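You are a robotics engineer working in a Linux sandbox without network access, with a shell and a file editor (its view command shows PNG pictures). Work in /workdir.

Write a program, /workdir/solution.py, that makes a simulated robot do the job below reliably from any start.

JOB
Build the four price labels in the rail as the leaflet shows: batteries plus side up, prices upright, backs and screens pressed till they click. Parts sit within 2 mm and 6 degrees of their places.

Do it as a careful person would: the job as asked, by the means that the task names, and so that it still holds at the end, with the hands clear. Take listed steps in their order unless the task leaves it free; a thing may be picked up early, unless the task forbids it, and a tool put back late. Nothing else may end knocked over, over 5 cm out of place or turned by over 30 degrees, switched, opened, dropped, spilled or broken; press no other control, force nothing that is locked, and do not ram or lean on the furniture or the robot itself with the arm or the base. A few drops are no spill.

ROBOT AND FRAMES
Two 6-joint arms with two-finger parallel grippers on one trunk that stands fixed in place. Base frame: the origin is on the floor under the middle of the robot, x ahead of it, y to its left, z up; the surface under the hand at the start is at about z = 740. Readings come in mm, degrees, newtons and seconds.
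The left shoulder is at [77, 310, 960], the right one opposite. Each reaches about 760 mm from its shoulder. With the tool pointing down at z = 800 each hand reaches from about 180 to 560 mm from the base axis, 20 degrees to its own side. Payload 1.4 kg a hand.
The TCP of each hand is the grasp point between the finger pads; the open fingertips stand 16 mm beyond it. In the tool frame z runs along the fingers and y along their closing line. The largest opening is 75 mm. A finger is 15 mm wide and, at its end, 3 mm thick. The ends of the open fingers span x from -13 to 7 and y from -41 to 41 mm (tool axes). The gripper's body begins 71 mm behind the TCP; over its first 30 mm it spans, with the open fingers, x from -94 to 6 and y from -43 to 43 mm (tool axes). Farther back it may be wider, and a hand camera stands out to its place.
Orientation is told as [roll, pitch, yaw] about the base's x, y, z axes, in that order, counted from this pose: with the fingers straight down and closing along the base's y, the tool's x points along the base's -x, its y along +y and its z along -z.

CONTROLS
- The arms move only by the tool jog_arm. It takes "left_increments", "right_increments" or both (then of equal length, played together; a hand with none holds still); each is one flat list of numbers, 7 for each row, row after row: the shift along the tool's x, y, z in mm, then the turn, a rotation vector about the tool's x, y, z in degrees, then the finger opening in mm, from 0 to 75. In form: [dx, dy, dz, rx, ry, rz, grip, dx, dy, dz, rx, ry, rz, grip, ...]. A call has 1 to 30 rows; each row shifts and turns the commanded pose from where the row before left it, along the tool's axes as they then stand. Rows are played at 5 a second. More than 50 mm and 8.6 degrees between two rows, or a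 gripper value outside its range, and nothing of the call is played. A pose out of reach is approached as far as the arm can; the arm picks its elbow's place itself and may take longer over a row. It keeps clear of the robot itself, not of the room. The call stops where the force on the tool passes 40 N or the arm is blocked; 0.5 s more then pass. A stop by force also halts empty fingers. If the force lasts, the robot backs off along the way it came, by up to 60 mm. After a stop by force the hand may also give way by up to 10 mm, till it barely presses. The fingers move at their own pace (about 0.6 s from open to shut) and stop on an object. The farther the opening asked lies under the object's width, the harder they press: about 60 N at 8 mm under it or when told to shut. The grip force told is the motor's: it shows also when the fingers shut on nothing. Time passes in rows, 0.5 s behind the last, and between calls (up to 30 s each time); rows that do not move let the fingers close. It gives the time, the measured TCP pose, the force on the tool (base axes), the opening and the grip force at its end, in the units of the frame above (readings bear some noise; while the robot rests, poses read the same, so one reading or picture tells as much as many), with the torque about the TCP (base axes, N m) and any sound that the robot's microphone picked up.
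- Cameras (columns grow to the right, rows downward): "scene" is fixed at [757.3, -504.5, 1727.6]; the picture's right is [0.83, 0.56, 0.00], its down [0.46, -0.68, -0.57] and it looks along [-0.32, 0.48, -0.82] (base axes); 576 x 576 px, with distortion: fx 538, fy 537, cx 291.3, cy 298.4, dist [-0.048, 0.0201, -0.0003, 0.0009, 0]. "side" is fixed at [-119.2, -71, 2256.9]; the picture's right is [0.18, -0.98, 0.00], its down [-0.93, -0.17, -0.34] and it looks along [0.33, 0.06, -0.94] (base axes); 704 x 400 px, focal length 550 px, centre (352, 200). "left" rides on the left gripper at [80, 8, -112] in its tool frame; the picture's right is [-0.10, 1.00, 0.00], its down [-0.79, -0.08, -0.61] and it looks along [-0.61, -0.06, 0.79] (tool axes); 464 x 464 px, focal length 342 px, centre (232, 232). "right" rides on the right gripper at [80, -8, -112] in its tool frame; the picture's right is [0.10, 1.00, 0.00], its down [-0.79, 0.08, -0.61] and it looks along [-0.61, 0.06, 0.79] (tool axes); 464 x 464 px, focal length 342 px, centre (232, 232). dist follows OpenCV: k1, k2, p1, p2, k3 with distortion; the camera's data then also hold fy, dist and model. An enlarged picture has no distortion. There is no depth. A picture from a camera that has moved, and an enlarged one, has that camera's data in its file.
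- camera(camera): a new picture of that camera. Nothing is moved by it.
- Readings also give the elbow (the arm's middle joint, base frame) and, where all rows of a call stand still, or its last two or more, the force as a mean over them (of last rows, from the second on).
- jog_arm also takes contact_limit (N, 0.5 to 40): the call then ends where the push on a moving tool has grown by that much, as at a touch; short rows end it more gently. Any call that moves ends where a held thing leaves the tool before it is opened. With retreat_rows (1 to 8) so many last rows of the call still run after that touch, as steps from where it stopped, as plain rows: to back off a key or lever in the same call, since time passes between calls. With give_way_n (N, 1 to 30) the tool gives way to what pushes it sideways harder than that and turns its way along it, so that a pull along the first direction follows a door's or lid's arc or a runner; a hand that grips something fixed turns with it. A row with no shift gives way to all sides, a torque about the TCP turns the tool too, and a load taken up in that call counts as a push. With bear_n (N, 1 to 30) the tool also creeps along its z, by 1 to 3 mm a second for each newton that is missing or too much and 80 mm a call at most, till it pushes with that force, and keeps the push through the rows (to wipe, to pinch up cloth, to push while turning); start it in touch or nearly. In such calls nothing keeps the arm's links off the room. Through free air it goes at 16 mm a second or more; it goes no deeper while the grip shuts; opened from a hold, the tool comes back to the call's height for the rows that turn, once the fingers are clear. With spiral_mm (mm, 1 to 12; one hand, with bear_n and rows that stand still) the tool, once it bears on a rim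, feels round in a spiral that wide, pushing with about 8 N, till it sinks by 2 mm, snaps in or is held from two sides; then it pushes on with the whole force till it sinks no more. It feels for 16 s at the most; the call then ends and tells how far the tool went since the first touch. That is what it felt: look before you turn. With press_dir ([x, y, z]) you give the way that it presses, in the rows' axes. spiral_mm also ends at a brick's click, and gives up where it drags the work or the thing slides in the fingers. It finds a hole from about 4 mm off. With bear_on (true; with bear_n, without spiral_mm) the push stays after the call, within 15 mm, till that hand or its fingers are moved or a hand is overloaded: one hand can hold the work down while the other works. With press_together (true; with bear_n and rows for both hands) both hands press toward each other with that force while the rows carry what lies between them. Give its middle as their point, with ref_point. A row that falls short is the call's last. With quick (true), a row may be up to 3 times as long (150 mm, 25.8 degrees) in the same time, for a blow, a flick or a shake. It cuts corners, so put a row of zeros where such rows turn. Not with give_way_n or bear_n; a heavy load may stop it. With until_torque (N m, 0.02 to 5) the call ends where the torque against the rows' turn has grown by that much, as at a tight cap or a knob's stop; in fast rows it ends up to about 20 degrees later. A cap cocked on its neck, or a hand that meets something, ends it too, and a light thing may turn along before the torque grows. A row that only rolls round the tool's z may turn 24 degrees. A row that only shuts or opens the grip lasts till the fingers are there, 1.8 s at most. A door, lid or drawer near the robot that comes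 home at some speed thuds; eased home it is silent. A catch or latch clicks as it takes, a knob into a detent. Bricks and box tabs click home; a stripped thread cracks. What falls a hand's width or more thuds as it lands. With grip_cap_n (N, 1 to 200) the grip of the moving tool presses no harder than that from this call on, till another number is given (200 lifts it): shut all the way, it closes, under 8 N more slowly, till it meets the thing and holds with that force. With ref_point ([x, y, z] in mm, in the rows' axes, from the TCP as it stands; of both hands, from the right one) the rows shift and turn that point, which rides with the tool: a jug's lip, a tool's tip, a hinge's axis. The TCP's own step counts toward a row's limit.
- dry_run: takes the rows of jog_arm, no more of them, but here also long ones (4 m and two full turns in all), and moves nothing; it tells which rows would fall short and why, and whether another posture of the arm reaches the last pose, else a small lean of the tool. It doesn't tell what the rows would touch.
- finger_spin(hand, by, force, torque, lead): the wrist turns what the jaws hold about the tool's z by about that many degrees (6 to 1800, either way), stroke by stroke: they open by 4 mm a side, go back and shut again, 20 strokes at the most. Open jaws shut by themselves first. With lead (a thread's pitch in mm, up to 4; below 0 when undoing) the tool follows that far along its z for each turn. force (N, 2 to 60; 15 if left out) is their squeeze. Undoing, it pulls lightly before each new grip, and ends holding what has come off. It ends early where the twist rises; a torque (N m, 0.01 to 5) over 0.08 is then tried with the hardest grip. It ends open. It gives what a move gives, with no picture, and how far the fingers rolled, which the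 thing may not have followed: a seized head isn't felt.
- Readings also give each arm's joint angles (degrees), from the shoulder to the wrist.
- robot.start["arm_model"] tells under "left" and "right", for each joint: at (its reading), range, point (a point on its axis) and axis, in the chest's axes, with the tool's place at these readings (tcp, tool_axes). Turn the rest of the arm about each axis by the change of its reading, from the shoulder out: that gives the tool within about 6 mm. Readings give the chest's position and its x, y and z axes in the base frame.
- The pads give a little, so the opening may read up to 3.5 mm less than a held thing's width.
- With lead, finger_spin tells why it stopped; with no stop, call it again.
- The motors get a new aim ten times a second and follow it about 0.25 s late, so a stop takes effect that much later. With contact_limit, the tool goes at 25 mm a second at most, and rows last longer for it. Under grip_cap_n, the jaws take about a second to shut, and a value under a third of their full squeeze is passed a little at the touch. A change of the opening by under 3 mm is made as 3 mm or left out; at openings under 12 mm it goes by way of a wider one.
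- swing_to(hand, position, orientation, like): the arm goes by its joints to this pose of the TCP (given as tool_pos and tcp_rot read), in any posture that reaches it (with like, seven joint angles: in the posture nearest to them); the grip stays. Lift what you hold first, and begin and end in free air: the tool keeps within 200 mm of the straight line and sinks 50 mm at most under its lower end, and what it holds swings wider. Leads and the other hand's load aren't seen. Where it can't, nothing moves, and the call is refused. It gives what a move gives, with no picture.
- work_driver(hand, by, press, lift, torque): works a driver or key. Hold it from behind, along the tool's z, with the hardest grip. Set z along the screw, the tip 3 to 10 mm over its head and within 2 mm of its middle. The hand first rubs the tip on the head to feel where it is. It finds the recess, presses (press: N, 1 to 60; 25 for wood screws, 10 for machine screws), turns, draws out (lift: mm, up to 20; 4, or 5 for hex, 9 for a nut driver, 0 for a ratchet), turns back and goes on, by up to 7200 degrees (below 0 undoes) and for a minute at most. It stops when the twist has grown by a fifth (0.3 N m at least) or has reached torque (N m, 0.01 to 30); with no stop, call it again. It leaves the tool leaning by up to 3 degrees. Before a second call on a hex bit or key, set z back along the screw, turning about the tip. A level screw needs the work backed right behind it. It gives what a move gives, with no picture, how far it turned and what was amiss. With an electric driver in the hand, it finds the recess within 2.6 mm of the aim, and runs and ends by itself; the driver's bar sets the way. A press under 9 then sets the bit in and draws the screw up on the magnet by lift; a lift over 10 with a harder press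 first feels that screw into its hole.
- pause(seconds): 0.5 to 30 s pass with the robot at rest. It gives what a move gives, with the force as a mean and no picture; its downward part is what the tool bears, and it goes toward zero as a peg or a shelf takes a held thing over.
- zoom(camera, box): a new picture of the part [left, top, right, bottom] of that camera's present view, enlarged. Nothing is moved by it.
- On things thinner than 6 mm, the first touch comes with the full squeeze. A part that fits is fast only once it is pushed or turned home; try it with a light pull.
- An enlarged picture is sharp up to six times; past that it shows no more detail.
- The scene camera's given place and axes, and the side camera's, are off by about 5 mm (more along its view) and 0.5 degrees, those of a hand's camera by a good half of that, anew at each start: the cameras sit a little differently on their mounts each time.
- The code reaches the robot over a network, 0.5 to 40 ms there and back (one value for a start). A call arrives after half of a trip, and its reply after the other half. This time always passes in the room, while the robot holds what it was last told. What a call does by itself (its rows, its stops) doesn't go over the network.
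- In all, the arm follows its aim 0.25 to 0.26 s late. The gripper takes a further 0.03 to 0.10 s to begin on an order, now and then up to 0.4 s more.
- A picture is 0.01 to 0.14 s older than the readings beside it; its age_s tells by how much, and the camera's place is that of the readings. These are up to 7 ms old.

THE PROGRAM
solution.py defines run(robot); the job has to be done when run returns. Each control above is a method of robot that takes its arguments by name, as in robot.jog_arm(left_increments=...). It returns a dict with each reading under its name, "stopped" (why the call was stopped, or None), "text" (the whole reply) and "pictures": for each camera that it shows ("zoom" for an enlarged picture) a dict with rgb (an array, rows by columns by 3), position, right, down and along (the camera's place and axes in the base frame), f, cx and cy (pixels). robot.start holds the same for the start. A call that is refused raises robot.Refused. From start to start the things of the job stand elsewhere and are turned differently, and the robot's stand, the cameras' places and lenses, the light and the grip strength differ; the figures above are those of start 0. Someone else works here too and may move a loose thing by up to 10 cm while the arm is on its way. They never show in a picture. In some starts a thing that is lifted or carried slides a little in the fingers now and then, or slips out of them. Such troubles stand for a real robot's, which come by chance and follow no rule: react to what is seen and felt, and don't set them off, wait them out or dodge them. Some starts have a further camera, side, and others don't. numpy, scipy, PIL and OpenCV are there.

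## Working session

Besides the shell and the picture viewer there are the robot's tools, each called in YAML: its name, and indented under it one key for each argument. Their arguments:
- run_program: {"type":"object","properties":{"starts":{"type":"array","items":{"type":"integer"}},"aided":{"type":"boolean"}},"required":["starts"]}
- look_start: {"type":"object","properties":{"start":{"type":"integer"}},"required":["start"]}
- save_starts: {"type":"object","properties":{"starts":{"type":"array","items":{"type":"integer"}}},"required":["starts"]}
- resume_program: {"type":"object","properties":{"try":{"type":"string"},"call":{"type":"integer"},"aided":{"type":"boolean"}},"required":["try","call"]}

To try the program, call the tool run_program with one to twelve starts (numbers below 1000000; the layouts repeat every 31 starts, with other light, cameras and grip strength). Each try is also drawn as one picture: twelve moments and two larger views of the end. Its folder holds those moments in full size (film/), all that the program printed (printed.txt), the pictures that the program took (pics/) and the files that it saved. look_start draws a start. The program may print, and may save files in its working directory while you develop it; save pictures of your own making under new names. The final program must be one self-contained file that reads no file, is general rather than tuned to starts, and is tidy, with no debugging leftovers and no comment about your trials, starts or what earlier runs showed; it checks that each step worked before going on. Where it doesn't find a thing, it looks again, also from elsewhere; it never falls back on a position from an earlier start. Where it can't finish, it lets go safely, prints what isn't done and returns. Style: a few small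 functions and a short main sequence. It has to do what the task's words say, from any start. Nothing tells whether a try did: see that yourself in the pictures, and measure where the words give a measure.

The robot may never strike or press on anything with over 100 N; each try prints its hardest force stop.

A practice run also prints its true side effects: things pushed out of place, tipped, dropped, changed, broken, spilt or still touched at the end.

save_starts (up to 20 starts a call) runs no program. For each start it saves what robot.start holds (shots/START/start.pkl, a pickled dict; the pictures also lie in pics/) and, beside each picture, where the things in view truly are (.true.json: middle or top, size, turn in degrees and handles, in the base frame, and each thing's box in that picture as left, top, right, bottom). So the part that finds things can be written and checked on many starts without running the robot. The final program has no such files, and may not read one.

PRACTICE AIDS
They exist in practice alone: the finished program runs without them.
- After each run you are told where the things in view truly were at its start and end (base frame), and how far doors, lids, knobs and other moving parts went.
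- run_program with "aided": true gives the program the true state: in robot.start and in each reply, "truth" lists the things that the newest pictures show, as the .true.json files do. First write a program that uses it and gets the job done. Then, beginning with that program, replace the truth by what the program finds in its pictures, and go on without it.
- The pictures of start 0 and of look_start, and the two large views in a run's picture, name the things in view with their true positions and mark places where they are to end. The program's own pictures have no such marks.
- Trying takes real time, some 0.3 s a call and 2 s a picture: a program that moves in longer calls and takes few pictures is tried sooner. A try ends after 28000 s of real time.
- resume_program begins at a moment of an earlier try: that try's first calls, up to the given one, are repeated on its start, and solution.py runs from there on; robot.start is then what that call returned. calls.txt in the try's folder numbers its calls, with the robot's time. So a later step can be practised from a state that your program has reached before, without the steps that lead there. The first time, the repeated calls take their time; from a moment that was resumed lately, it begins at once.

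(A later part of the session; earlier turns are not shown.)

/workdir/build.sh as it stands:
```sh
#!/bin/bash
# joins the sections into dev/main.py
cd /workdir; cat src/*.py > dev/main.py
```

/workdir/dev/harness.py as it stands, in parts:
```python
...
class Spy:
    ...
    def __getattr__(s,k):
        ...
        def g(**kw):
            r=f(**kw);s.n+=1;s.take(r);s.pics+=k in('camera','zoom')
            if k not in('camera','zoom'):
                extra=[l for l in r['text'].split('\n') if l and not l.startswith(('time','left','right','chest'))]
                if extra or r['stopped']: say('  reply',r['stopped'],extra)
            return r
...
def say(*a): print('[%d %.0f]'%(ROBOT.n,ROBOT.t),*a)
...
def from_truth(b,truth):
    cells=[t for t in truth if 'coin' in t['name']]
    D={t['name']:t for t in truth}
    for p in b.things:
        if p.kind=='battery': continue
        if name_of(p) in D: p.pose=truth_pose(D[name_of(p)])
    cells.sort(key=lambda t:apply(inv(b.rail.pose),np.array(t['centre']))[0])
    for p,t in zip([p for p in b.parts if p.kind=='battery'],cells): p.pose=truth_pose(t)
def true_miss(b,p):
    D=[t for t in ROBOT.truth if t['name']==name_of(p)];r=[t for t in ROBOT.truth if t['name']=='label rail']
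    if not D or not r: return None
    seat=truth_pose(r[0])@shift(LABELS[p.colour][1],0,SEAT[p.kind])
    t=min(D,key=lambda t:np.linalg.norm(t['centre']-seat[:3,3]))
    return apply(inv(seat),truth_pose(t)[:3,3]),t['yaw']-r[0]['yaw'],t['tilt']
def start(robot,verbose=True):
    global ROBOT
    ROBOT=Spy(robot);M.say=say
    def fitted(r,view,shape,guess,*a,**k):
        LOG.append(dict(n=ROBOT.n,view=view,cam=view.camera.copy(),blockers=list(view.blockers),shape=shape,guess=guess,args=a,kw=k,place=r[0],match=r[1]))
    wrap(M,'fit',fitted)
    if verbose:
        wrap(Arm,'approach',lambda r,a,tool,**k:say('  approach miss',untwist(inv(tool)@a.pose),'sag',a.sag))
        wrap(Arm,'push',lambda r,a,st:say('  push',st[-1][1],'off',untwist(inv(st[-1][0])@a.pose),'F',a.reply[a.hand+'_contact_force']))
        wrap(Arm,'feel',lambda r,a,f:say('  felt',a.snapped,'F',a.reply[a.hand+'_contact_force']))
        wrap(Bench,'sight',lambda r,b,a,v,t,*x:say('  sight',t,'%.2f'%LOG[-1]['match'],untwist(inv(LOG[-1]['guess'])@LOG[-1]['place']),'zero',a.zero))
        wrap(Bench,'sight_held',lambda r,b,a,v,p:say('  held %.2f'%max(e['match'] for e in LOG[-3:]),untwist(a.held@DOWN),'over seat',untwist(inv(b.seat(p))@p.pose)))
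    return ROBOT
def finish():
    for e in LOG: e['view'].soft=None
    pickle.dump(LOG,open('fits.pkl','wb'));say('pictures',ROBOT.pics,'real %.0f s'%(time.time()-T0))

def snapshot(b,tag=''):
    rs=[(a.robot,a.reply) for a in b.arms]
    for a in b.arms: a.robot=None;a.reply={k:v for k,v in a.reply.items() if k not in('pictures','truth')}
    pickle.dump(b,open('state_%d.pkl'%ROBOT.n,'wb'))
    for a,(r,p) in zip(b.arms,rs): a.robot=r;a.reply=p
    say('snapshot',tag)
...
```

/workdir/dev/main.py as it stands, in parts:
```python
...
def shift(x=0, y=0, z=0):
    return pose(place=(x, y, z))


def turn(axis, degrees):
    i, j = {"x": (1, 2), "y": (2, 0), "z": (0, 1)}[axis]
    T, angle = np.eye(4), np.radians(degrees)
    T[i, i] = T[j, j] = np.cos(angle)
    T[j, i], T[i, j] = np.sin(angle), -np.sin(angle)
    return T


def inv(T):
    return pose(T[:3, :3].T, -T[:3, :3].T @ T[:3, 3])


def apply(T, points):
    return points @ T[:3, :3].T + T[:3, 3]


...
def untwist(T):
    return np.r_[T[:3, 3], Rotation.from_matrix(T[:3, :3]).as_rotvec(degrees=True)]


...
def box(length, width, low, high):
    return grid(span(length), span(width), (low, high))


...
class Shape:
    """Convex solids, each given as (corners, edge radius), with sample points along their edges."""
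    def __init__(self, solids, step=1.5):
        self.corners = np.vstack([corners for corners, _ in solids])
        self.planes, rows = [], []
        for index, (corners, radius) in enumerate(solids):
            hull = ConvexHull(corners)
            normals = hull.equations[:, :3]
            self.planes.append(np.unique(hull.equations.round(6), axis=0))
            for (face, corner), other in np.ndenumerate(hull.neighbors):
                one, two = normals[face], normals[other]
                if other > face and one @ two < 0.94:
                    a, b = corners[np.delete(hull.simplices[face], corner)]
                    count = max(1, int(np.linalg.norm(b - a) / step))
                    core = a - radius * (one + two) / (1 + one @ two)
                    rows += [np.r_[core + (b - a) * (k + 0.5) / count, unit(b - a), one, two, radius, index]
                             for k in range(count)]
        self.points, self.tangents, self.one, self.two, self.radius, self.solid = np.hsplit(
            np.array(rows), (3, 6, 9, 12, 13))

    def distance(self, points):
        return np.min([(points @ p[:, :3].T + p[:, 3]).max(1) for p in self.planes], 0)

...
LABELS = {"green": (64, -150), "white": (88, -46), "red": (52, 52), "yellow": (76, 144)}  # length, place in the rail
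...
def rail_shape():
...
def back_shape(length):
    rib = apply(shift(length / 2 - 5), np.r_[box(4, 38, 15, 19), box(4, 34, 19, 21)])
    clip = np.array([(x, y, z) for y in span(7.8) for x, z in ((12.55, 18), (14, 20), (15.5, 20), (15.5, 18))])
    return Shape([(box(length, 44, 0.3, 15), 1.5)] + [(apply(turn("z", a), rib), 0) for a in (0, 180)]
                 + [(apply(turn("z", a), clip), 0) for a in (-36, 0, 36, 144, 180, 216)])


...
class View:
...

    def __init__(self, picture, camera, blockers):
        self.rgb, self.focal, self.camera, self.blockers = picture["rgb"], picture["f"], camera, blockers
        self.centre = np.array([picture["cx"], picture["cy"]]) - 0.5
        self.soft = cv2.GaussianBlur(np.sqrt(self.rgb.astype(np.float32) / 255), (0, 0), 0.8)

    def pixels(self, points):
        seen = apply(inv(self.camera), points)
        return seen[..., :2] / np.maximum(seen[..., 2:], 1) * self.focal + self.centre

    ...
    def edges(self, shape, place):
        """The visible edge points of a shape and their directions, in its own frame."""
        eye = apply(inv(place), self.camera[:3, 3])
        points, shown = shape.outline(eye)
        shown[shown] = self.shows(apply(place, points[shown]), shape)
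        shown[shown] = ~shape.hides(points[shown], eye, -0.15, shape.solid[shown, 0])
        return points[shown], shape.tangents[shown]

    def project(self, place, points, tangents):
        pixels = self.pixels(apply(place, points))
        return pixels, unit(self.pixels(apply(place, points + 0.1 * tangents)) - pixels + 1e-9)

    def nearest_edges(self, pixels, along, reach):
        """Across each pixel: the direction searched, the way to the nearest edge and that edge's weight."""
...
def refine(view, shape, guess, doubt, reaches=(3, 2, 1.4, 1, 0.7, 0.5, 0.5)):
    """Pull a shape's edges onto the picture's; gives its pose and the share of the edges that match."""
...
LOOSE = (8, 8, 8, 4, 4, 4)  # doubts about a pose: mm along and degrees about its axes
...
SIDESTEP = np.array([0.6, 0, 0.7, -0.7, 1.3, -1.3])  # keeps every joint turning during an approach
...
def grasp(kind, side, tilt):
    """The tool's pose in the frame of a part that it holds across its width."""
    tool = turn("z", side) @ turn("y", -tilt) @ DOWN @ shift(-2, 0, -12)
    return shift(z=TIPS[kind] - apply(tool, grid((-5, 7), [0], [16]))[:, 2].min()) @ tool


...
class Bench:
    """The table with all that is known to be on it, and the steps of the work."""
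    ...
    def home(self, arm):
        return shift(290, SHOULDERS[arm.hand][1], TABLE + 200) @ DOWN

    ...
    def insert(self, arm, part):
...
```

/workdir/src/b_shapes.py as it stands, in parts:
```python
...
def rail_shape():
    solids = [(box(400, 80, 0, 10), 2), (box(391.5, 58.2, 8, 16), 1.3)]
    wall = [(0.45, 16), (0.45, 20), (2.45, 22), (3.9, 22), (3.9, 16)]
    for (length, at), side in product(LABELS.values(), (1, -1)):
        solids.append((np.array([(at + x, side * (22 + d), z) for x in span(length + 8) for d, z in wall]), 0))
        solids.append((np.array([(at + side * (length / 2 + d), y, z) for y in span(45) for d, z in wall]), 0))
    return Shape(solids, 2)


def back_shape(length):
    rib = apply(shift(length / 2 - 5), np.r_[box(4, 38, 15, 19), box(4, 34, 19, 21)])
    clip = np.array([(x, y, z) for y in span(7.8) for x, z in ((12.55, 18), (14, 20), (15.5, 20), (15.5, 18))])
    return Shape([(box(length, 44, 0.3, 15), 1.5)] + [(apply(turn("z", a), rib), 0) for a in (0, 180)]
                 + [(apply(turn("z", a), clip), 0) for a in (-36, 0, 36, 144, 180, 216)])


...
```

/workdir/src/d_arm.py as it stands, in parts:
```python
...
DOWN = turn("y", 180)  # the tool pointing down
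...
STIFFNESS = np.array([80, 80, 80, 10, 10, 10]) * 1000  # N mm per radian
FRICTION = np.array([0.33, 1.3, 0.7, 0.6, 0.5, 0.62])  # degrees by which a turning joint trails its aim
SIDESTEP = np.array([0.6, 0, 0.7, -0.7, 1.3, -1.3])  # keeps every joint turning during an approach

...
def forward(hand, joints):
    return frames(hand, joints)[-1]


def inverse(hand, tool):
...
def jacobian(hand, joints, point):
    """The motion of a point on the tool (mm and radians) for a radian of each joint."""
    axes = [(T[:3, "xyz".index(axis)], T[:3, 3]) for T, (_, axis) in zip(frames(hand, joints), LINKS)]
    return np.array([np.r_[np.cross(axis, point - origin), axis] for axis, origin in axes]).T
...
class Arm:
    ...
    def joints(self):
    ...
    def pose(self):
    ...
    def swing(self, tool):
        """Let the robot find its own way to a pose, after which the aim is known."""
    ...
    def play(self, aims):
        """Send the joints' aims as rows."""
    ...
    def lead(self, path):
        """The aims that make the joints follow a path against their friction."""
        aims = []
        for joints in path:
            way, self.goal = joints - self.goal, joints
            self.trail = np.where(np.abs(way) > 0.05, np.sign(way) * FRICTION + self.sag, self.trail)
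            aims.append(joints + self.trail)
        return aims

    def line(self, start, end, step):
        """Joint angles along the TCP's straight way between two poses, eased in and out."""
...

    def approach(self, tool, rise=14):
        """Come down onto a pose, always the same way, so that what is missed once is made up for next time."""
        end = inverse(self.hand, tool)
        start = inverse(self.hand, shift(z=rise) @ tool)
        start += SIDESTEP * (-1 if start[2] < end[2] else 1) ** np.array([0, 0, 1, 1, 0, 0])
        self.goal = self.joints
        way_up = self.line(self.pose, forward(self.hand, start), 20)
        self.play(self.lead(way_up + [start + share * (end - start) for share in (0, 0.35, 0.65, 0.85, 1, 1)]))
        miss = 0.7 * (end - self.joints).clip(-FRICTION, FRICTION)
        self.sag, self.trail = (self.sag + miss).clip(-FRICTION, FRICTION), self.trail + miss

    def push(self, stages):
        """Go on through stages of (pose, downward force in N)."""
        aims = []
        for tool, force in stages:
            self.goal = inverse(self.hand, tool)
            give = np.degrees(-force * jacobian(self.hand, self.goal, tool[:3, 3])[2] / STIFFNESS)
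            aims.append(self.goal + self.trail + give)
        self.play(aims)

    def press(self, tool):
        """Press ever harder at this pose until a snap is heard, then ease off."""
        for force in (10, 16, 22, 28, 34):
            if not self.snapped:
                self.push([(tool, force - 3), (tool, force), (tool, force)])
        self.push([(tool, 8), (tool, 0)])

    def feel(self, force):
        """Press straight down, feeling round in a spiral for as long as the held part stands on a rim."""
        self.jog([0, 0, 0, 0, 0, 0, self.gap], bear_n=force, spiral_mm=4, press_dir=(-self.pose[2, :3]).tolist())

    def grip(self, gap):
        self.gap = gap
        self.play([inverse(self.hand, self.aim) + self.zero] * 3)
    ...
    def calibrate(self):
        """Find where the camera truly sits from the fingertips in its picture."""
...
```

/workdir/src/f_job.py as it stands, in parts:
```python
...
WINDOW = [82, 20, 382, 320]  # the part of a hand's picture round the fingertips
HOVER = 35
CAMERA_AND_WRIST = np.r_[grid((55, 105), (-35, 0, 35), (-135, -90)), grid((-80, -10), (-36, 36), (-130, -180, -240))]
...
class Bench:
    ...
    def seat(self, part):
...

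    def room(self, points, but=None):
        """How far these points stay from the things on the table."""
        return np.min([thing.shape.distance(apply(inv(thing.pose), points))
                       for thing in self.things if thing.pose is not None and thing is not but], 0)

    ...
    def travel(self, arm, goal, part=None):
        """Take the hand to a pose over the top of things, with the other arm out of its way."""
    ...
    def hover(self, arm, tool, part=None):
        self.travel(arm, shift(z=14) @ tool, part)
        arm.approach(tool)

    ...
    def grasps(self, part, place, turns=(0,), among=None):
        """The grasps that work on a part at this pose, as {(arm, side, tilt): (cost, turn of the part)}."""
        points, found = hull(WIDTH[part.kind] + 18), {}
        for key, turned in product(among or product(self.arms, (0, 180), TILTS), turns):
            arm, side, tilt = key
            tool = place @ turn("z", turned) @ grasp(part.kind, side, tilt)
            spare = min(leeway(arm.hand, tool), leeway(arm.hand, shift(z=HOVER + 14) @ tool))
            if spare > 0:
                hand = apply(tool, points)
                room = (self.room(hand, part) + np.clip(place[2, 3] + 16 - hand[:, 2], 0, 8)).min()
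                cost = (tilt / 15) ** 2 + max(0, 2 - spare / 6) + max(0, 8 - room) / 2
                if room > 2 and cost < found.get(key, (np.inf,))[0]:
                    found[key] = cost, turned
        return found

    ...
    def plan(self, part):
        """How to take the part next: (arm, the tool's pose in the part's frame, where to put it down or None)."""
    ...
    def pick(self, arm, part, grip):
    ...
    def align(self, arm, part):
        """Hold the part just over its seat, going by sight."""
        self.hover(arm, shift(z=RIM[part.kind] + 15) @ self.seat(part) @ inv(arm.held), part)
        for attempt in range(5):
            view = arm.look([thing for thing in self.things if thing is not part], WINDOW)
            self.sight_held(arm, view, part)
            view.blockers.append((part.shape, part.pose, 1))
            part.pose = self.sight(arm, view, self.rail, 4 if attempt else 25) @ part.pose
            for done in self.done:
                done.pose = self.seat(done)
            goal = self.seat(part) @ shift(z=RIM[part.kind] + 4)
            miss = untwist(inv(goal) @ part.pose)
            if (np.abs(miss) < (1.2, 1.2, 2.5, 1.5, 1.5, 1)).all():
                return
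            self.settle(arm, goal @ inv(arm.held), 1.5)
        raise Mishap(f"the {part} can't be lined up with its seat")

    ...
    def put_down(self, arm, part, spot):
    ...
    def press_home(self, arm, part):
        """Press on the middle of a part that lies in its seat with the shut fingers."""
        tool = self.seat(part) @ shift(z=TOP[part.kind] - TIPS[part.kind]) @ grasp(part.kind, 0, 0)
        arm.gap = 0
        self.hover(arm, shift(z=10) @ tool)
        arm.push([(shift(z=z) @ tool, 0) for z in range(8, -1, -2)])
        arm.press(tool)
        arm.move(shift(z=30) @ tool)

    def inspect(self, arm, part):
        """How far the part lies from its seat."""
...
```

run_program:
  starts: [2,12]
  aided: true

```text
start 2: the program ran to its end; ended at 230 s after 116 calls; force stops 0; side effects: none; picture: runs/018_start2/film.png
truly, at the start (base frame, mm): label rail middle [421.0, 92.0, 751.0], turned -90.0 degrees; coin battery middle [501.0, 118.0, 759.0], turned -84.0 degrees; coin battery middle [507.0, 58.0, 759.0], turned -84.0 degrees; coin battery middle [514.0, -2.0, 759.0], turned -84.0 degrees; coin battery middle [521.0, -61.0, 759.0], turned -84.0 degrees; green label back middle [313.0, 577.0, 751.0], turned 114.0 degrees; green label screen middle [500.0, -184.0, 746.0], turned 24.0 degrees; white label back middle [508.0, 277.0, 751.0], turned -76.0 degrees; white label screen middle [307.0, -87.0, 746.0], turned 108.0 degrees; red label back middle [281.0, 224.0, 751.0], turned -127.0 degrees; red label screen middle [364.0, -340.0, 746.0], turned 56.0 degrees; yellow label back middle [440.0, 441.0, 751.0], turned 16.0 degrees; yellow label screen middle [326.0, -223.0, 746.0], turned 130.0 degrees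; battery board middle [511.0, 28.0, 748.0], turned -84.0 degrees; leaflet middle [698.0, 90.0, 873.0], turned -81.0 degrees
truly, at the end (base frame, mm): label rail middle [421.0, 92.0, 751.0], turned -90.0 degrees; coin battery middle [501.0, 118.0, 759.0], turned -84.0 degrees; coin battery middle [507.0, 58.0, 759.0], turned -84.0 degrees; coin battery middle [514.0, -2.0, 759.0], turned -84.0 degrees; coin battery middle [521.0, -61.0, 759.0], turned -84.0 degrees; green label back middle [313.0, 577.0, 751.0], turned 114.0 degrees; green label screen middle [500.0, -184.0, 746.0], turned 24.0 degrees; white label back middle [508.0, 277.0, 751.0], turned -76.0 degrees; white label screen middle [307.0, -87.0, 746.0], turned 108.0 degrees; red label back middle [281.0, 224.0, 751.0], turned -127.0 degrees; red label screen middle [364.0, -340.0, 746.0], turned 56.0 degrees; yellow label back middle [440.0, 441.0, 751.0], turned 16.0 degrees; yellow label screen middle [326.0, -223.0, 746.0], turned 130.0 degrees; battery board middle [511.0, 28.0, 748.0], turned -84.0 degrees; leaflet middle [698.0, 90.0, 873.0], turned -81.0 degrees; end cap middle [393.0, -607.0, 754.0], turned 0.0 degrees
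507 A J [-0.   -2.44  5.75 -3.86  0.15  0.05] sd [0.04 0.8  2.1  0.87 0.14 0.08] P [-21.56  11.69  -9.04] sd [3.1  1.65 5.25]
507 B J [-0.03 -3.5   8.24 -4.84  0.18 -0.32] sd [0.06 0.22 0.93 0.52 0.05 0.11] P [-23.93  12.33 -10.31] sd [2.83 1.73 4.29]
507 C J [-0.02 -3.76  8.51 -4.81  0.14 -0.12] sd [0.09 0.72 1.7  0.62 0.04 0.08] P [-24.64  13.12  -9.17] sd [3.13 1.68 6.64]
507 D J [ 0.03 -3.62  8.23 -4.65  0.23 -0.07] sd [0.08 0.66 1.84 0.91 0.07 0.11] P [-23.84  12.92  -9.06] sd [3.28 1.73 5.71]
507 E J [ 0.1  -3.39  8.54 -4.75  0.36 -0.32] sd [0.07 0.36 1.68 0.74 0.11 0.16] P [-25.6   13.86 -12.22] sd [3.28 1.78 5.33]
507 F J [-0.01 -3.43  8.88 -5.12  0.22 -0.16] sd [0.06 0.3  1.54 0.71 0.12 0.11] P [-25.25  13.24 -13.37] sd [3.21 1.5  5.69]
507 G J [-0.03 -4.1  10.56 -6.05  0.3  -0.03] sd [0.05 1.   1.76 0.78 0.08 0.11] P [-26.47  13.56 -14.83] sd [3.21 1.99 6.91]
400 A J [ 0.01  0.15 -0.01  0.25  0.17 -0.05] sd [0.08 0.16 0.14 0.16 0.08 0.13] P [-1.47  0.15 -0.87] sd [0.45 0.32 0.73]
400 B J [ 0.03  0.25 -0.    0.93  0.34 -0.2 ] sd [0.06 0.29 0.35 0.19 0.08 0.05] P [-4.62  1.02 -1.33] sd [0.83 0.47 0.65]
400 C J [-0.06 -0.06  0.09  0.85  0.23 -0.19] sd [0.13 0.09 0.15 0.14 0.06 0.13] P [-4.21  0.61  0.16] sd [0.56 0.72 0.33]
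400 D J [ 0.02 -0.04  0.16  0.53  0.22 -0.11] sd [0.12 0.05 0.13 0.13 0.1  0.13] P [-3.22  0.76 -0.34] sd [0.39 0.6  0.48]
400 E J [ 0.04 -0.18  0.02  0.79  0.48 -0.35] sd [0.16 0.23 0.32 0.29 0.12 0.21] P [-3.54  0.19  0.91] sd [1.01 0.82 1.78]
400 F J [ 0.05  0.04  0.17  0.39  0.31 -0.08] sd [0.07 0.18 0.21 0.17 0.09 0.1 ] P [-2.93  0.57 -0.92] sd [0.69 0.39 0.77]
400 G J [ 0.21 -0.2   0.6  -0.27  0.32  0.14] sd [0.15 0.22 0.31 0.23 0.12 0.13] P [-1.99  1.26 -1.29] sd [0.81 0.66 0.31]

start 12: the program crashed; ended at 7 s after 5 calls; force stops 1, the hardest at 40 N; side effects: none; picture: runs/018_start12/film.png
truly, at the start (base frame, mm): label rail middle [415.0, 43.0, 751.0], turned -91.0 degrees; coin battery middle [552.0, 138.0, 759.0], turned -103.0 degrees; coin battery middle [539.0, 79.0, 759.0], turned -103.0 degrees; coin battery middle [525.0, 21.0, 759.0], turned -103.0 degrees; coin battery middle [512.0, -38.0, 759.0], turned -103.0 degrees; green label back middle [354.0, 482.0, 751.0], turned -119.0 degrees; green label screen middle [297.0, -19.0, 746.0], turned 77.0 degrees; white label back middle [242.0, 303.0, 751.0], turned -55.0 degrees; white label screen middle [526.0, -134.0, 746.0], turned 166.0 degrees; red label back middle [476.0, 488.0, 751.0], turned -25.0 degrees; red label screen middle [400.0, -241.0, 746.0], turned 122.0 degrees; yellow label back middle [311.0, 153.0, 751.0], turned -61.0 degrees; yellow label screen middle [550.0, -373.0, 746.0], turned 105.0 degrees; battery board middle [532.0, 50.0, 748.0], turned -103.0 degrees; end cap middle [393.0, -657.0, 754.0], turned 0.0 degrees; leaflet middle [695.0, 6.0, 873.0], turned -91.0 degrees
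truly, at the end (base frame, mm): label rail middle [415.0, 43.0, 751.0], turned -91.0 degrees; coin battery middle [552.0, 138.0, 759.0], turned -103.0 degrees; coin battery middle [539.0, 79.0, 759.0], turned -103.0 degrees; coin battery middle [525.0, 21.0, 759.0], turned -103.0 degrees; coin battery middle [512.0, -38.0, 759.0], turned -103.0 degrees; green label back middle [354.0, 482.0, 751.0], turned -119.0 degrees; green label screen middle [297.0, -19.0, 746.0], turned 77.0 degrees; white label back middle [242.0, 303.0, 751.0], turned -55.0 degrees; white label screen middle [526.0, -134.0, 746.0], turned 166.0 degrees; red label back middle [476.0, 488.0, 751.0], turned -25.0 degrees; red label screen middle [400.0, -241.0, 746.0], turned 122.0 degrees; yellow label back middle [311.0, 153.0, 751.0], turned -61.0 degrees; yellow label screen middle [550.0, -373.0, 746.0], turned 105.0 degrees; battery board middle [532.0, 50.0, 748.0], turned -103.0 degrees; leaflet middle [695.0, 6.0, 873.0], turned -91.0 degrees; end cap middle [393.0, -657.0, 754.0], turned 0.0 degrees
[5 7]   reply stopped in row 2 (left hand): the force on the tool passed its limit at 40 N (the readings are from after the stop); the commanded pose is now the measured one ['stops so far: 1, the hardest at 40 N', 'stopped in row 2 (left hand): the force on the tool passed its limit at 40 N (the readings are from after the stop); the commanded pose is now the measured one']
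Traceback (most recent call last):
  File "solution.py", line 18, in run
    a.play(a.lead(up+[st+s*(end-st) for s in shares]))
    ~~~~~~^^^^^^^^^^^^^^^^^^^^^^^^^^^^^^^^^^^^^^^^^^^^
  File "/workdir/dev/main.py", line 408, in play
    raise Mishap(f"the {self.hand} arm {self.reply['stopped']}")
main.Mishap: the left arm stopped in row 2 (left hand): the force on the tool passed its limit at 40 N (the readings are from after the stop); the commanded pose is now the measured one
```

```bash
cd /workdir && cat > solution.py <<'E'
import sys; sys.path.insert(0,'/workdir/dev')
from harness import *
import harness as H
def run(robot):
    robot=start(robot,False);b=Bench(robot);a=b.arms[0];rng=np.random.default_rng(1)
    b.arms[1].swing(b.home(b.arms[1]));a.swing(b.home(a))
    V={'A':(14,(0,.35,.65,.85,1,1)),'C':(24,(0,.33,.67,1)),'D':(24,(0,.25,.5,.75,1)),'H':(24,(0,.3,.6,.85,1)),'I':(20,(0,.2,.4,.6,.8,1)),'J':(30,(0,.2,.4,.6,.8,1))}
    for x,y,yaw,tilt in ((505,120,-90,0),(520,300,0,20),(300,150,-90,0)):
        T=shift(x,y,775)@turn('z',yaw)@grasp('back',0,tilt);a.swing(shift(z=30)@T);print(inverse('left',T),inverse('left',shift(z=30)@T))
        for name,(rise,shares) in V.items():
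            J=[];P=[]
            for k in range(7):
                tool=shift(*rng.uniform(-2,2,3))@T
                end=inverse(a.hand,tool);st=inverse(a.hand,shift(z=rise)@tool)
                st+=SIDESTEP*(-1 if st[2]<end[2] else 1)**np.array([0,0,1,1,0,0])
                a.goal=a.joints
                up=a.line(a.pose,forward(a.hand,st),20)
                a.play(a.lead(up+[st+s*(end-st) for s in shares]))
                if k: J.append(a.joints-end);P.append((a.pose-tool)[:3,3])
            J=np.array(J);P=np.array(P)
            print(x,name,'J',J.mean(0),'sd',J.std(0),'P',P.mean(0).round(1),'sd',P.std(0).round(1))
E
```

```text
(no output)
```

run_program:
  starts: [2,11]
  aided: true

```text
start 2: the program ran to its end; ended at 278 s after 131 calls; force stops 0; side effects: none; picture: runs/019_start2/film.png
truly, at the start (base frame, mm): label rail middle [421.0, 92.0, 751.0], turned -90.0 degrees; coin battery middle [501.0, 118.0, 759.0], turned -84.0 degrees; coin battery middle [507.0, 58.0, 759.0], turned -84.0 degrees; coin battery middle [514.0, -2.0, 759.0], turned -84.0 degrees; coin battery middle [521.0, -61.0, 759.0], turned -84.0 degrees; green label back middle [313.0, 577.0, 751.0], turned 114.0 degrees; green label screen middle [500.0, -184.0, 746.0], turned 24.0 degrees; white label back middle [508.0, 277.0, 751.0], turned -76.0 degrees; white label screen middle [307.0, -87.0, 746.0], turned 108.0 degrees; red label back middle [281.0, 224.0, 751.0], turned -127.0 degrees; red label screen middle [364.0, -340.0, 746.0], turned 56.0 degrees; yellow label back middle [440.0, 441.0, 751.0], turned 16.0 degrees; yellow label screen middle [326.0, -223.0, 746.0], turned 130.0 degrees; battery board middle [511.0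, 28.0, 748.0], turned -84.0 degrees; leaflet middle [698.0, 90.0, 873.0], turned -81.0 degrees
truly, at the end (base frame, mm): label rail middle [421.0, 92.0, 751.0], turned -90.0 degrees; coin battery middle [501.0, 118.0, 759.0], turned -84.0 degrees; coin battery middle [507.0, 58.0, 759.0], turned -84.0 degrees; coin battery middle [514.0, -2.0, 759.0], turned -84.0 degrees; coin battery middle [521.0, -61.0, 759.0], turned -84.0 degrees; green label back middle [313.0, 577.0, 751.0], turned 114.0 degrees; green label screen middle [500.0, -184.0, 746.0], turned 24.0 degrees; white label back middle [508.0, 277.0, 751.0], turned -76.0 degrees; white label screen middle [307.0, -87.0, 746.0], turned 108.0 degrees; red label back middle [281.0, 224.0, 751.0], turned -127.0 degrees; red label screen middle [364.0, -340.0, 746.0], turned 56.0 degrees; yellow label back middle [440.0, 441.0, 751.0], turned 16.0 degrees; yellow label screen middle [326.0, -223.0, 746.0], turned 130.0 degrees; battery board middle [511.0, 28.0, 748.0], turned -84.0 degrees; end cap middle [393.0, -607.0, 754.0], turned 0.0 degrees; leaflet middle [698.0, 90.0, 873.0], turned -81.0 degrees
[-26.92  61.23  53.44  65.33   0.    63.08] [-26.92  59.72  49.46  70.82   0.    63.08]
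505 A J [ 0.   -0.   -0.04  0.09  0.1   0.02] sd [0.09 0.27 0.6  0.39 0.08 0.04] P [-0.2 -0.2  0.2] sd [0.9 0.6 1.1]
505 C J [-0.02 -0.25  0.27  0.48  0.16 -0.13] sd [0.06 0.2  0.38 0.2  0.04 0.12] P [-2.7  0.6  1. ] sd [0.6 0.6 0.5]
505 D J [ 0.01 -0.24  0.21  0.36  0.15 -0.11] sd [0.07 0.14 0.39 0.22 0.07 0.1 ] P [-2.   0.5  1.1] sd [0.8 0.5 0.8]
505 H J [ 0.05 -0.44  0.42  0.18  0.14 -0.15] sd [0.09 0.21 0.46 0.28 0.08 0.11] P [-1.6  0.8  1.8] sd [0.9 0.6 0.7]
505 I J [ 0.04 -0.34  0.12  0.24  0.22 -0.14] sd [0.07 0.1  0.2  0.13 0.06 0.12] P [-0.9  0.1  2.2] sd [0.7 0.7 0.7]
505 J J [ 0.   -0.29 -0.23  0.68  0.25 -0.16] sd [0.08 0.15 0.35 0.2  0.13 0.08] P [-1.3 -0.2  3.3] sd [0.6 0.6 0.5]
[ 0.   41.15 90.37 28.48  0.    0.  ] [ 0.  38.3 87.8 33.9  0.   0. ]
520 A J [0.01 0.09 0.02 0.23 0.05 0.01] sd [0.07 0.12 0.12 0.18 0.11 0.12] P [-1.3 -0.1 -0.9] sd [0.7 0.4 0.9]
520 C J [ 0.09  0.25 -0.3   1.05  0.12 -0.1 ] sd [0.11 0.16 0.1  0.14 0.11 0.09] P [-3.2  0.3 -1.2] sd [0.4 0.6 0.8]
520 D J [ 0.17 -0.1  -0.03  0.7   0.17  0.09] sd [0.04 0.15 0.29 0.19 0.07 0.04] P [-2.5  0.9  0.4] sd [0.7 0.3 0.6]
520 H J [ 0.11 -0.07 -0.04  0.53  0.07  0.14] sd [0.07 0.14 0.15 0.17 0.11 0.08] P [-1.8  0.8  0.4] sd [0.3 0.4 0.6]
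520 I J [ 0.27 -0.06 -0.02  0.56  0.14  0.16] sd [0.07 0.09 0.11 0.13 0.09 0.11] P [-2.1  1.9  0.1] sd [0.2 0.5 0.5]
520 J J [ 0.24 -0.15  0.14  0.51  0.13  0.04] sd [0.04 0.16 0.21 0.18 0.07 0.06] P [-2.6  1.5  0.1] sd [0.7 0.4 0.6]
[-39.24  22.1  122.6   35.3    0.    50.76] [-39.24  17.94 120.05  42.01   0.    50.76]
300 A J [0.04 0.38 0.05 0.09 0.15 0.04] sd [0.12 0.16 0.14 0.11 0.19 0.18] P [-1.6  1.  -1.9] sd [0.4 0.6 0.4]
300 C J [-0.01  0.57 -0.12  0.7   0.25 -0.21] sd [0.08 0.09 0.13 0.18 0.08 0.1 ] P [-3.5  1.7 -2. ] sd [0.3 0.5 0.6]
300 D J [-0.04  0.58 -0.19  0.42  0.21 -0.24] sd [0.07 0.07 0.06 0.17 0.11 0.13] P [-2.2  0.6 -2. ] sd [0.4 0.4 0.4]
300 H J [-0.09  0.58  0.05  0.08  0.11 -0.33] sd [0.08 0.14 0.14 0.11 0.09 0.07] P [-2.5  0.8 -2.8] sd [0.2 0.3 0.4]
300 I J [-0.11  0.6  -0.07  0.18  0.17 -0.39] sd [0.1  0.05 0.12 0.14 0.09 0.07] P [-2.4  0.4 -2.5] sd [0.6 0.4 0.4]
300 J J [-0.13  0.33  0.23  0.05  0.23 -0.43] sd [0.05 0.1  0.15 0.19 0.1  0.07] P [-3.2  0.7 -2.3] sd [0.4 0.3 0.5]

start 11: the program ran to its end; ended at 278 s after 131 calls; force stops 0; side effects: none; picture: runs/019_start11/film.png
truly, at the start (base frame, mm): label rail middle [429.0, 171.0, 751.0], turned -87.0 degrees; coin battery middle [534.0, 186.0, 759.0], turned -93.0 degrees; coin battery middle [531.0, 127.0, 759.0], turned -93.0 degrees; coin battery middle [528.0, 67.0, 759.0], turned -93.0 degrees; coin battery middle [526.0, 7.0, 759.0], turned -93.0 degrees; green label back middle [286.0, 432.0, 751.0], turned -169.0 degrees; green label screen middle [282.0, 151.0, 746.0], turned 42.0 degrees; white label back middle [310.0, 306.0, 751.0], turned 109.0 degrees; white label screen middle [469.0, -120.0, 746.0], turned 59.0 degrees; red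 label back middle [603.0, 356.0, 751.0], turned -60.0 degrees; red label screen middle [411.0, -274.0, 746.0], turned 160.0 degrees; yellow label back middle [397.0, 515.0, 751.0], turned -116.0 degrees; yellow label screen middle [517.0, -361.0, 746.0], turned -6.0 degrees; battery board middle [530.0, 97.0, 748.0], turned -93.0 degrees; leaflet middle [681.0, 80.0, 873.0], turned -92.0 degrees
truly, at the end (base frame, mm): label rail middle [429.0, 171.0, 751.0], turned -87.0 degrees; coin battery middle [534.0, 186.0, 759.0], turned -93.0 degrees; coin battery middle [531.0, 127.0, 759.0], turned -93.0 degrees; coin battery middle [528.0, 67.0, 759.0], turned -93.0 degrees; coin battery middle [526.0, 7.0, 759.0], turned -93.0 degrees; green label back middle [286.0, 432.0, 751.0], turned -169.0 degrees; green label screen middle [282.0, 151.0, 746.0], turned 42.0 degrees; white label back middle [310.0, 306.0, 751.0], turned 109.0 degrees; white label screen middle [469.0, -120.0, 746.0], turned 59.0 degrees; red label back middle [621.0, 419.0, 751.0], turned -59.0 degrees; red label screen middle [411.0, -274.0, 746.0], turned 160.0 degrees; yellow label back middle [397.0, 515.0, 751.0], turned -116.0 degrees; yellow label screen middle [517.0, -361.0, 746.0], turned -6.0 degrees; battery board middle [530.0, 97.0, 748.0], turned -93.0 degrees; end cap middle [393.0, -607.0, 754.0], turned 0.0 degrees; leaflet middle [681.0, 80.0, 873.0], turned -92.0 degrees
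0.3, 59.7]']
[98 206]   reply None ['head pan, tilt: [10.3, 59.7]']
[99 208]   reply None ['head pan, tilt: [10.3, 59.7]']
[100 210]   reply None ['head pan, tilt: [10.3, 59.7]']
[101 212]   reply None ['head pan, tilt: [10.3, 59.7]']
[102 214]   reply None ['head pan, tilt: [10.3, 59.7]']
[103 216]   reply None ['head pan, tilt: [10.3, 59.7]']
300 C J [ 0.07  0.31  0.09  0.73  0.26 -0.16] sd [0.11 0.04 0.07 0.11 0.09 0.14] P [-3.9  2.6 -1.4] sd [0.3 0.3 0.3]
[104 218]   reply None ['head pan, tilt: [10.3, 59.7]']
[105 220]   reply None ['head pan, tilt: [10.3, 59.7]']
[106 222]   reply None ['head pan, tilt: [10.3, 59.7]']
[107 224]   reply None ['head pan, tilt: [10.3, 59.7]']
[108 226]   reply None ['head pan, tilt: [10.3, 59.7]']
[109 228]   reply None ['head pan, tilt: [10.3, 59.7]']
[110 230]   reply None ['head pan, tilt: [10.3, 59.7]']
300 D J [ 0.05  0.42  0.06  0.4   0.13 -0.32] sd [0.07 0.1  0.19 0.15 0.13 0.12] P [-2.9  2.  -1.9] sd [0.4 0.4 0.3]
[111 232]   reply None ['head pan, tilt: [10.3, 59.7]']
[112 235]   reply None ['head pan, tilt: [10.3, 59.7]']
[113 237]   reply None ['head pan, tilt: [10.3, 59.7]']
[114 239]   reply None ['head pan, tilt: [10.3, 59.7]']
[115 241]   reply None ['head pan, tilt: [10.3, 59.7]']
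[116 243]   reply None ['head pan, tilt: [10.3, 59.7]']
[117 245]   reply None ['head pan, tilt: [10.3, 59.7]']
300 H J [ 0.1   0.51 -0.01  0.2   0.11 -0.27] sd [0.07 0.1  0.17 0.13 0.1  0.04] P [-1.9  1.6 -2.3] sd [0.7 0.3 0.4]
[118 248]   reply None ['head pan, tilt: [10.3, 59.7]']
[119 250]   reply None ['head pan, tilt: [10.3, 59.7]']
[120 252]   reply None ['head pan, tilt: [10.3, 59.7]']
[121 254]   reply None ['head pan, tilt: [10.3, 59.7]']
[122 257]   reply None ['head pan, tilt: [10.3, 59.7]']
[123 259]   reply None ['head pan, tilt: [10.3, 59.7]']
[124 261]   reply None ['head pan, tilt: [10.3, 59.7]']
300 I J [ 0.04  0.47 -0.16  0.39  0.21 -0.39] sd [0.07 0.1  0.17 0.09 0.04 0.11] P [-2.   0.8 -1.6] sd [0.5 0.5 0.2]
[125 264]   reply None ['head pan, tilt: [10.3, 59.7]']
[126 266]   reply None ['head pan, tilt: [10.3, 59.7]']
[127 268]   reply None ['head pan, tilt: [10.3, 59.7]']
[128 271]   reply None ['head pan, tilt: [10.3, 59.7]']
[129 273]   reply None ['head pan, tilt: [10.3, 59.7]']
[130 275]   reply None ['head pan, tilt: [10.3, 59.7]']
[131 278]   reply None ['head pan, tilt: [10.3, 59.7]']
300 J J [ 0.05  0.34  0.24  0.12  0.17 -0.35] sd [0.07 0.08 0.11 0.13 0.1  0.13] P [-2.9  1.9 -2.3] sd [0.3 0.2 0.4]
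```

```bash
cd /workdir && python tmp/ov.py 017_start2 2 700 86 102
```

```text
(no output)
```

View /workdir/tmp/m.png

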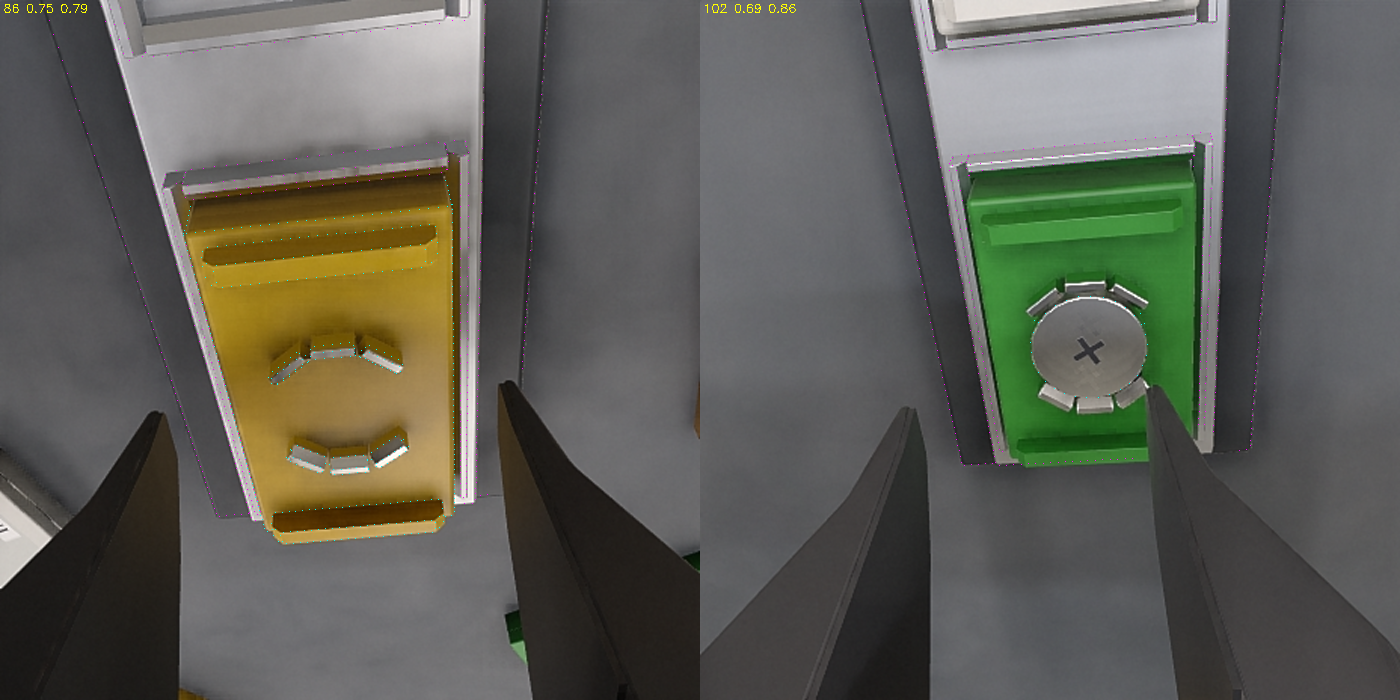

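```bash
cd /workdir && python - <<'E'
s=open('src/b_shapes.py').read()
s=s.replace("""        self.corners = np.vstack([corners for corners, _ in solids])
""","""        self.solids, self.corners = solids, np.vstack([corners for corners, _ in solids])
""")
s=s.replace('''    def distance(self''','''    def joined(self, other, place):
        return Shape(self.solids + [(apply(place, corners), radius) for corners, radius in other.solids])

    def distance(self''')
open('src/b_shapes.py','w').write(s)
E
./build.sh
cat > tmp/res1.py <<'E'
import sys,pickle,collections;sys.path.insert(0,'/workdir/dev')
from main import *
np.set_printoptions(precision=2,suppress=True,linewidth=200)
cases=[('013_start2',54,'white'),('013_start2',81,'red'),('015_start2',24,'green'),('015_start2',63,'red'),('017_start2',86,'yellow'),('017_start2',98,'green'),('017_start2',102,'green')]
G=collections.defaultdict(list)
for run,n,c in cases:
    E=[e for e in pickle.load(open(f'runs/{run}/fits.pkl','rb')) if e['n']==n and np.ptp(e['shape'].corners[:,0])>300];e=E[0]
    v=e['view'];v.camera=e['cam'];v.soft=cv2.GaussianBlur(np.sqrt(v.rgb.astype(np.float32)/255),(0,0),0.8)
    v.blockers=[b for b in e['blockers'] if np.ptp(b[0].corners[:,2])>50 or np.ptp(b[0].corners[:,0])<30]
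    L,at=LABELS[c];S=shift(at,0,16);sh=rail_shape().joined(back_shape(L),S)
    v.blockers.append((sh,e['place'],.5))
    P,m=refine(v,sh,e['place'],LOOSE);P,m=refine(v,sh,P,LOOSE)
    v.blockers[-1]=(rail_shape(),P,0.2);B,mb=refine(v,back_shape(L),P@S,LOOSE)
    print(run,n,'%.2f'%m,'comp vs rail',untwist(inv(e['place']@S)@P@S),'back vs comp %.2f'%mb,untwist(inv(P@S)@B))
    v.blockers.pop()
    pts,tan=v.edges(sh,P);px,al=v.project(P,pts,tan);ac,off,w=v.nearest_edges(px,al,2.5)
    for p,t,a,o,ww,u in zip(pts,tan,ac,off,w,px):
        if ww<0.4 or abs(o)>4: continue
        if abs(t[0])>.95:
            d=v.pixels(apply(P,p+[0,np.sign(p[1]),0]))-u;key=('long',round(abs(p[1])),round(p[2]))
        elif abs(t[1])>.95:
            side=np.sign(p[0]-at);d=v.pixels(apply(P,p+[side,0,0]))-u;near=side==np.sign(apply(inv(P),v.camera[:3,3])[0]-at)
            key=('near' if near else 'far',round(abs(p[0]-at)-L/2),round(p[2]))
        else: continue
        G[key].append(o/(d@a))
for k in sorted(G):
    if len(G[k])>25: print(k,len(G[k]),'%.2f sd %.2f'%(np.median(G[k]),np.std(G[k])))
E
python tmp/res1.py
```

```text
013_start2 54 0.63 comp vs rail [-0.04  0.04  0.01 -0.37  0.14 -0.02] back vs comp 0.75 [-1.81  0.14  1.42  0.16 -0.87  0.21]
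013_start2 81 0.64 comp vs rail [-1.88 -0.03  1.65  1.66  0.09  0.02] back vs comp 0.77 [-1.02 -0.14  1.73 -0.22 -0.04  0.05]
015_start2 24 0.65 comp vs rail [-0.1   0.07  0.38 -0.41  0.07 -0.02] back vs comp 0.78 [-0.59  0.09  1.28 -0.18 -0.2   0.11]
015_start2 63 0.67 comp vs rail [-1.78  0.01  1.46  1.51 -0.34  0.17] back vs comp 0.78 [-0.94 -0.05  1.47  0.09  0.16  0.1 ]
017_start2 86 0.73 comp vs rail [-0.03  0.09  0.7   0.07 -0.82  0.13] back vs comp 0.79 [-1.17 -0.05  1.23 -0.46  0.7  -0.18]
017_start2 98 0.69 comp vs rail [-0.21  0.01  0.15 -0.04  0.68  0.1 ] back vs comp 0.80 [ 0.95  0.11  1.29  0.17 -0.79 -0.  ]
017_start2 102 0.71 comp vs rail [-0.22 -0.    0.34 -0.19  0.92  0.06] back vs comp 0.72 [ 1.82  0.28  2.59  0.3  -1.74  0.03]
('far', -7, 31) 135 0.04 sd 0.41
('far', -7, 37) 141 0.11 sd 0.24
('far', -3, 37) 141 0.12 sd 0.18
('far', 24, 16) 134 -0.03 sd 0.24
('far', 24, 22) 127 -0.10 sd 0.10
('far', 26, 22) 119 -1.47 sd 0.95
('far', 28, 20) 60 0.43 sd 1.01
('far', 80, 16) 30 1.62 sd 0.08
('long', 4, 36) 26 0.08 sd 0.16
('long', 17, 37) 37 0.35 sd 0.32
('long', 19, 35) 42 0.10 sd 0.31
('long', 22, 16) 307 -0.00 sd 0.22
('long', 22, 20) 323 -0.49 sd 0.37
('long', 22, 22) 32 -0.15 sd 0.17
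('long', 22, 30) 552 0.17 sd 0.22
('long', 24, 22) 981 -0.07 sd 0.14
('long', 26, 22) 919 0.12 sd 0.64
('long', 29, 15) 1274 -0.11 sd 0.16
('long', 40, 8) 644 0.03 sd 0.28
('long', 40, 9) 413 0.12 sd 0.33
('near', -7, 37) 132 0.10 sd 0.16
('near', -3, 31) 174 0.05 sd 0.19
('near', -3, 37) 132 0.05 sd 0.13
('near', 0, 20) 208 -0.02 sd 0.17
('near', 0, 31) 199 0.01 sd 0.27
('near', 2, 22) 210 -0.06 sd 0.05
('near', 4, 16) 193 0.04 sd 0.11
('near', 4, 22) 222 0.00 sd 0.17
('near', 13, 16) 38 -0.14 sd 0.03
('near', 17, 9) 53 -0.27 sd 0.10
('near', 18, 2) 53 0.03 sd 0.13
('near', 24, 22) 158 -0.03 sd 0.14
('near', 26, 22) 150 0.18 sd 0.05
('near', 28, 16) 122 -0.12 sd 0.21
('near', 28, 20) 126 0.47 sd 0.19
```

```bash
cd /workdir && python - <<'E'
s=open('src/b_shapes.py').read()
s=s.replace("box(391.5, 58.2, 8, 16)","box(391.2, 57.8, 8, 16)").replace("(0.45, 20), (2.45, 22), (3.9, 22), (3.9, 16)","(0.4, 20), (2.3, 22), (3.9, 22), (3.9, 16)").replace("[(0.45, 16), (0.4, 20)","[(0.4, 16), (0.4, 20)")
s=s.replace("shift(length / 2 - 5), np.r_[box(4, 38, 15, 19), box(4, 34, 19, 21)]","shift(length / 2 - 4.9), np.r_[box(4, 38.2, 15, 19), box(4, 34.5, 19, 21)]").replace("box(length, 44, 0.3, 15)","box(length + 0.1, 44.3, 0.3, 15)")
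open('src/b_shapes.py','w').write(s)
E
./build.sh; python tmp/res1.py | head -7

python - <<'E'
s=open('/workdir/src/d_arm.py').read()
s=s.replace("FRICTION = np.array([0.33, 1.3, 0.7, 0.6, 0.5, 0.62])","FRICTION = np.array([0.3, 1.3, 0.7, 0.9, 0.65, 0.8])")
s=s.replace("SIDESTEP =","RISE = 20  # how far over a pose an approach to it begins\nSIDESTEP =")
s=s.replace("""            self.trail = np.where(np.abs(way) > 0.05, np.sign(way) * FRICTION + self.sag, self.trail)
""","""            friction = FRICTION + [0, (joints[1] - 42) / 45, 0, 0, 0, 0]  # the shoulder's grows with its load
            self.trail = np.where(np.abs(way) > 0.05, np.sign(way) * friction + self.sag, self.trail)
""")
s=s.replace("def approach(self, tool, rise=14):","def approach(self, tool):").replace("shift(z=rise)","shift(z=RISE)")
s=s.replace("[start + share * (end - start) for share in (0, 0.35, 0.65, 0.85, 1, 1)]","list(np.linspace(start, end, 6))")
old=s[s.index("    def push(self"):s.index("    def press(self")]
new='''    def give(self, force):
        """By how much the joints' aim has to lead them for a downward push of so many newtons."""
        return np.degrees(-force * jacobian(self.hand, self.joints, self.pose[:3, 3])[2] / STIFFNESS)

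    def push(self, stages):
        """Go on through stages of (pose, downward force in N)."""
        self.play([inverse(self.hand, tool) + self.trail + self.give(force) for tool, force in stages])
        self.goal = inverse(self.hand, stages[-1][0])

'''
s=s.replace(old,new)
s=s.replace('''press_dir=(-self.pose[2, :3]).tolist())
''','''press_dir=(-self.pose[2, :3]).tolist())
        if not self.reply["stopped"]:
            self.aim = forward(self.hand, self.joints - self.zero + self.give(10))
''')
open('/workdir/src/d_arm.py','w').write(s)
s=open('/workdir/src/f_job.py').read()
s=s.replace("HOVER = 35","HOVER = 30").replace("HOVER + 14","HOVER + RISE").replace("shift(z=14) @ tool, part)","shift(z=RISE) @ tool, part)")
s=s.replace("""            for done in self.done:
                done.pose = self.seat(done)
""","")
s=s.replace("""        arm.gap = 0
        self.hover(arm, shift(z=10) @ tool)
""","""        self.travel(arm, shift(z=HOVER) @ tool)
        arm.gap = 0
        arm.approach(shift(z=10) @ tool)
""")
s=s.replace('''    def room(self''','''    def accept(self, part):
        """From now on the part counts as a piece of the rail."""
        self.rail.shape = self.rail.shape.joined(part.shape, inv(self.rail.pose) @ self.seat(part))
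        self.done.append(part)
        part.pose = None

    def room(self''')
open('/workdir/src/f_job.py','w').write(s)
s=open('/workdir/dev/harness.py').read()
s=s.replace("('time','left','right','chest')","('time','left','right','chest','head pan','stopped in')")
s=s.replace("'sag',a.sag))","))").replace(",'zero',a.zero))","))")
open('/workdir/dev/harness.py','w').write(s)
E
./build.sh
cat > solution.py <<'E'
import sys; sys.path.insert(0,'/workdir/dev')
from harness import *
import harness as H
def run(robot):
    robot=start(robot);b=Bench(robot);from_truth(b,robot.start['truth'])
    try:
        for a in b.arms: a.swing(b.home(a));say('calib',a.calibrate())
        for p in b.parts:
            snapshot(b,p)
            for k in range(3):
                a,g,spot=b.plan(p)
                say('==',p,a.hand,untwist(g@DOWN),None if spot is None else untwist(spot))
                b.pick(a,p,g);say('opening',a.opening)
                if spot is None: break
                b.put_down(a,p,spot)
            b.align(a,p);snapshot(b,'aligned');b.insert(a,p);say('inspect',*b.inspect(a,p),'true',true_miss(b,p));b.accept(p)
    except Exception: traceback.print_exc(file=sys.stdout)
    finally: finish()
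E
```

```text
013_start2 54 0.62 comp vs rail [-0.32  0.07  0.8  -0.91  0.34 -0.01] back vs comp 0.73 [-1.01  0.09 -0.13  0.83 -1.34  0.2 ]
013_start2 81 0.71 comp vs rail [-1.98 -0.06  1.83  1.77  0.03  0.02] back vs comp 0.78 [-0.41 -0.14  0.79 -0.23 -0.14  0.08]
015_start2 24 0.72 comp vs rail [-0.26  0.05  0.76 -0.73 -0.   -0.02] back vs comp 0.72 [-1.48 -0.39  2.31 -0.53  1.25  0.07]
015_start2 63 0.73 comp vs rail [-1.87 -0.03  1.61  1.59 -0.27  0.14] back vs comp 0.78 [-0.43 -0.01  0.72  0.2  -0.    0.21]
017_start2 86 0.77 comp vs rail [-0.29  0.03  0.94 -0.33 -0.38  0.03] back vs comp 0.78 [-0.23 -0.05  0.25 -0.    0.07 -0.08]
017_start2 98 0.73 comp vs rail [ 0.07  0.02  0.49 -0.36  0.23  0.14] back vs comp 0.81 [ 0.22  0.14  0.26  0.41 -0.17 -0.04]
017_start2 102 0.74 comp vs rail [ 0.02 -0.    0.56 -0.3   0.38  0.04] back vs comp 0.75 [ 1.14  0.33  1.63  0.29 -1.   -0.03]
```

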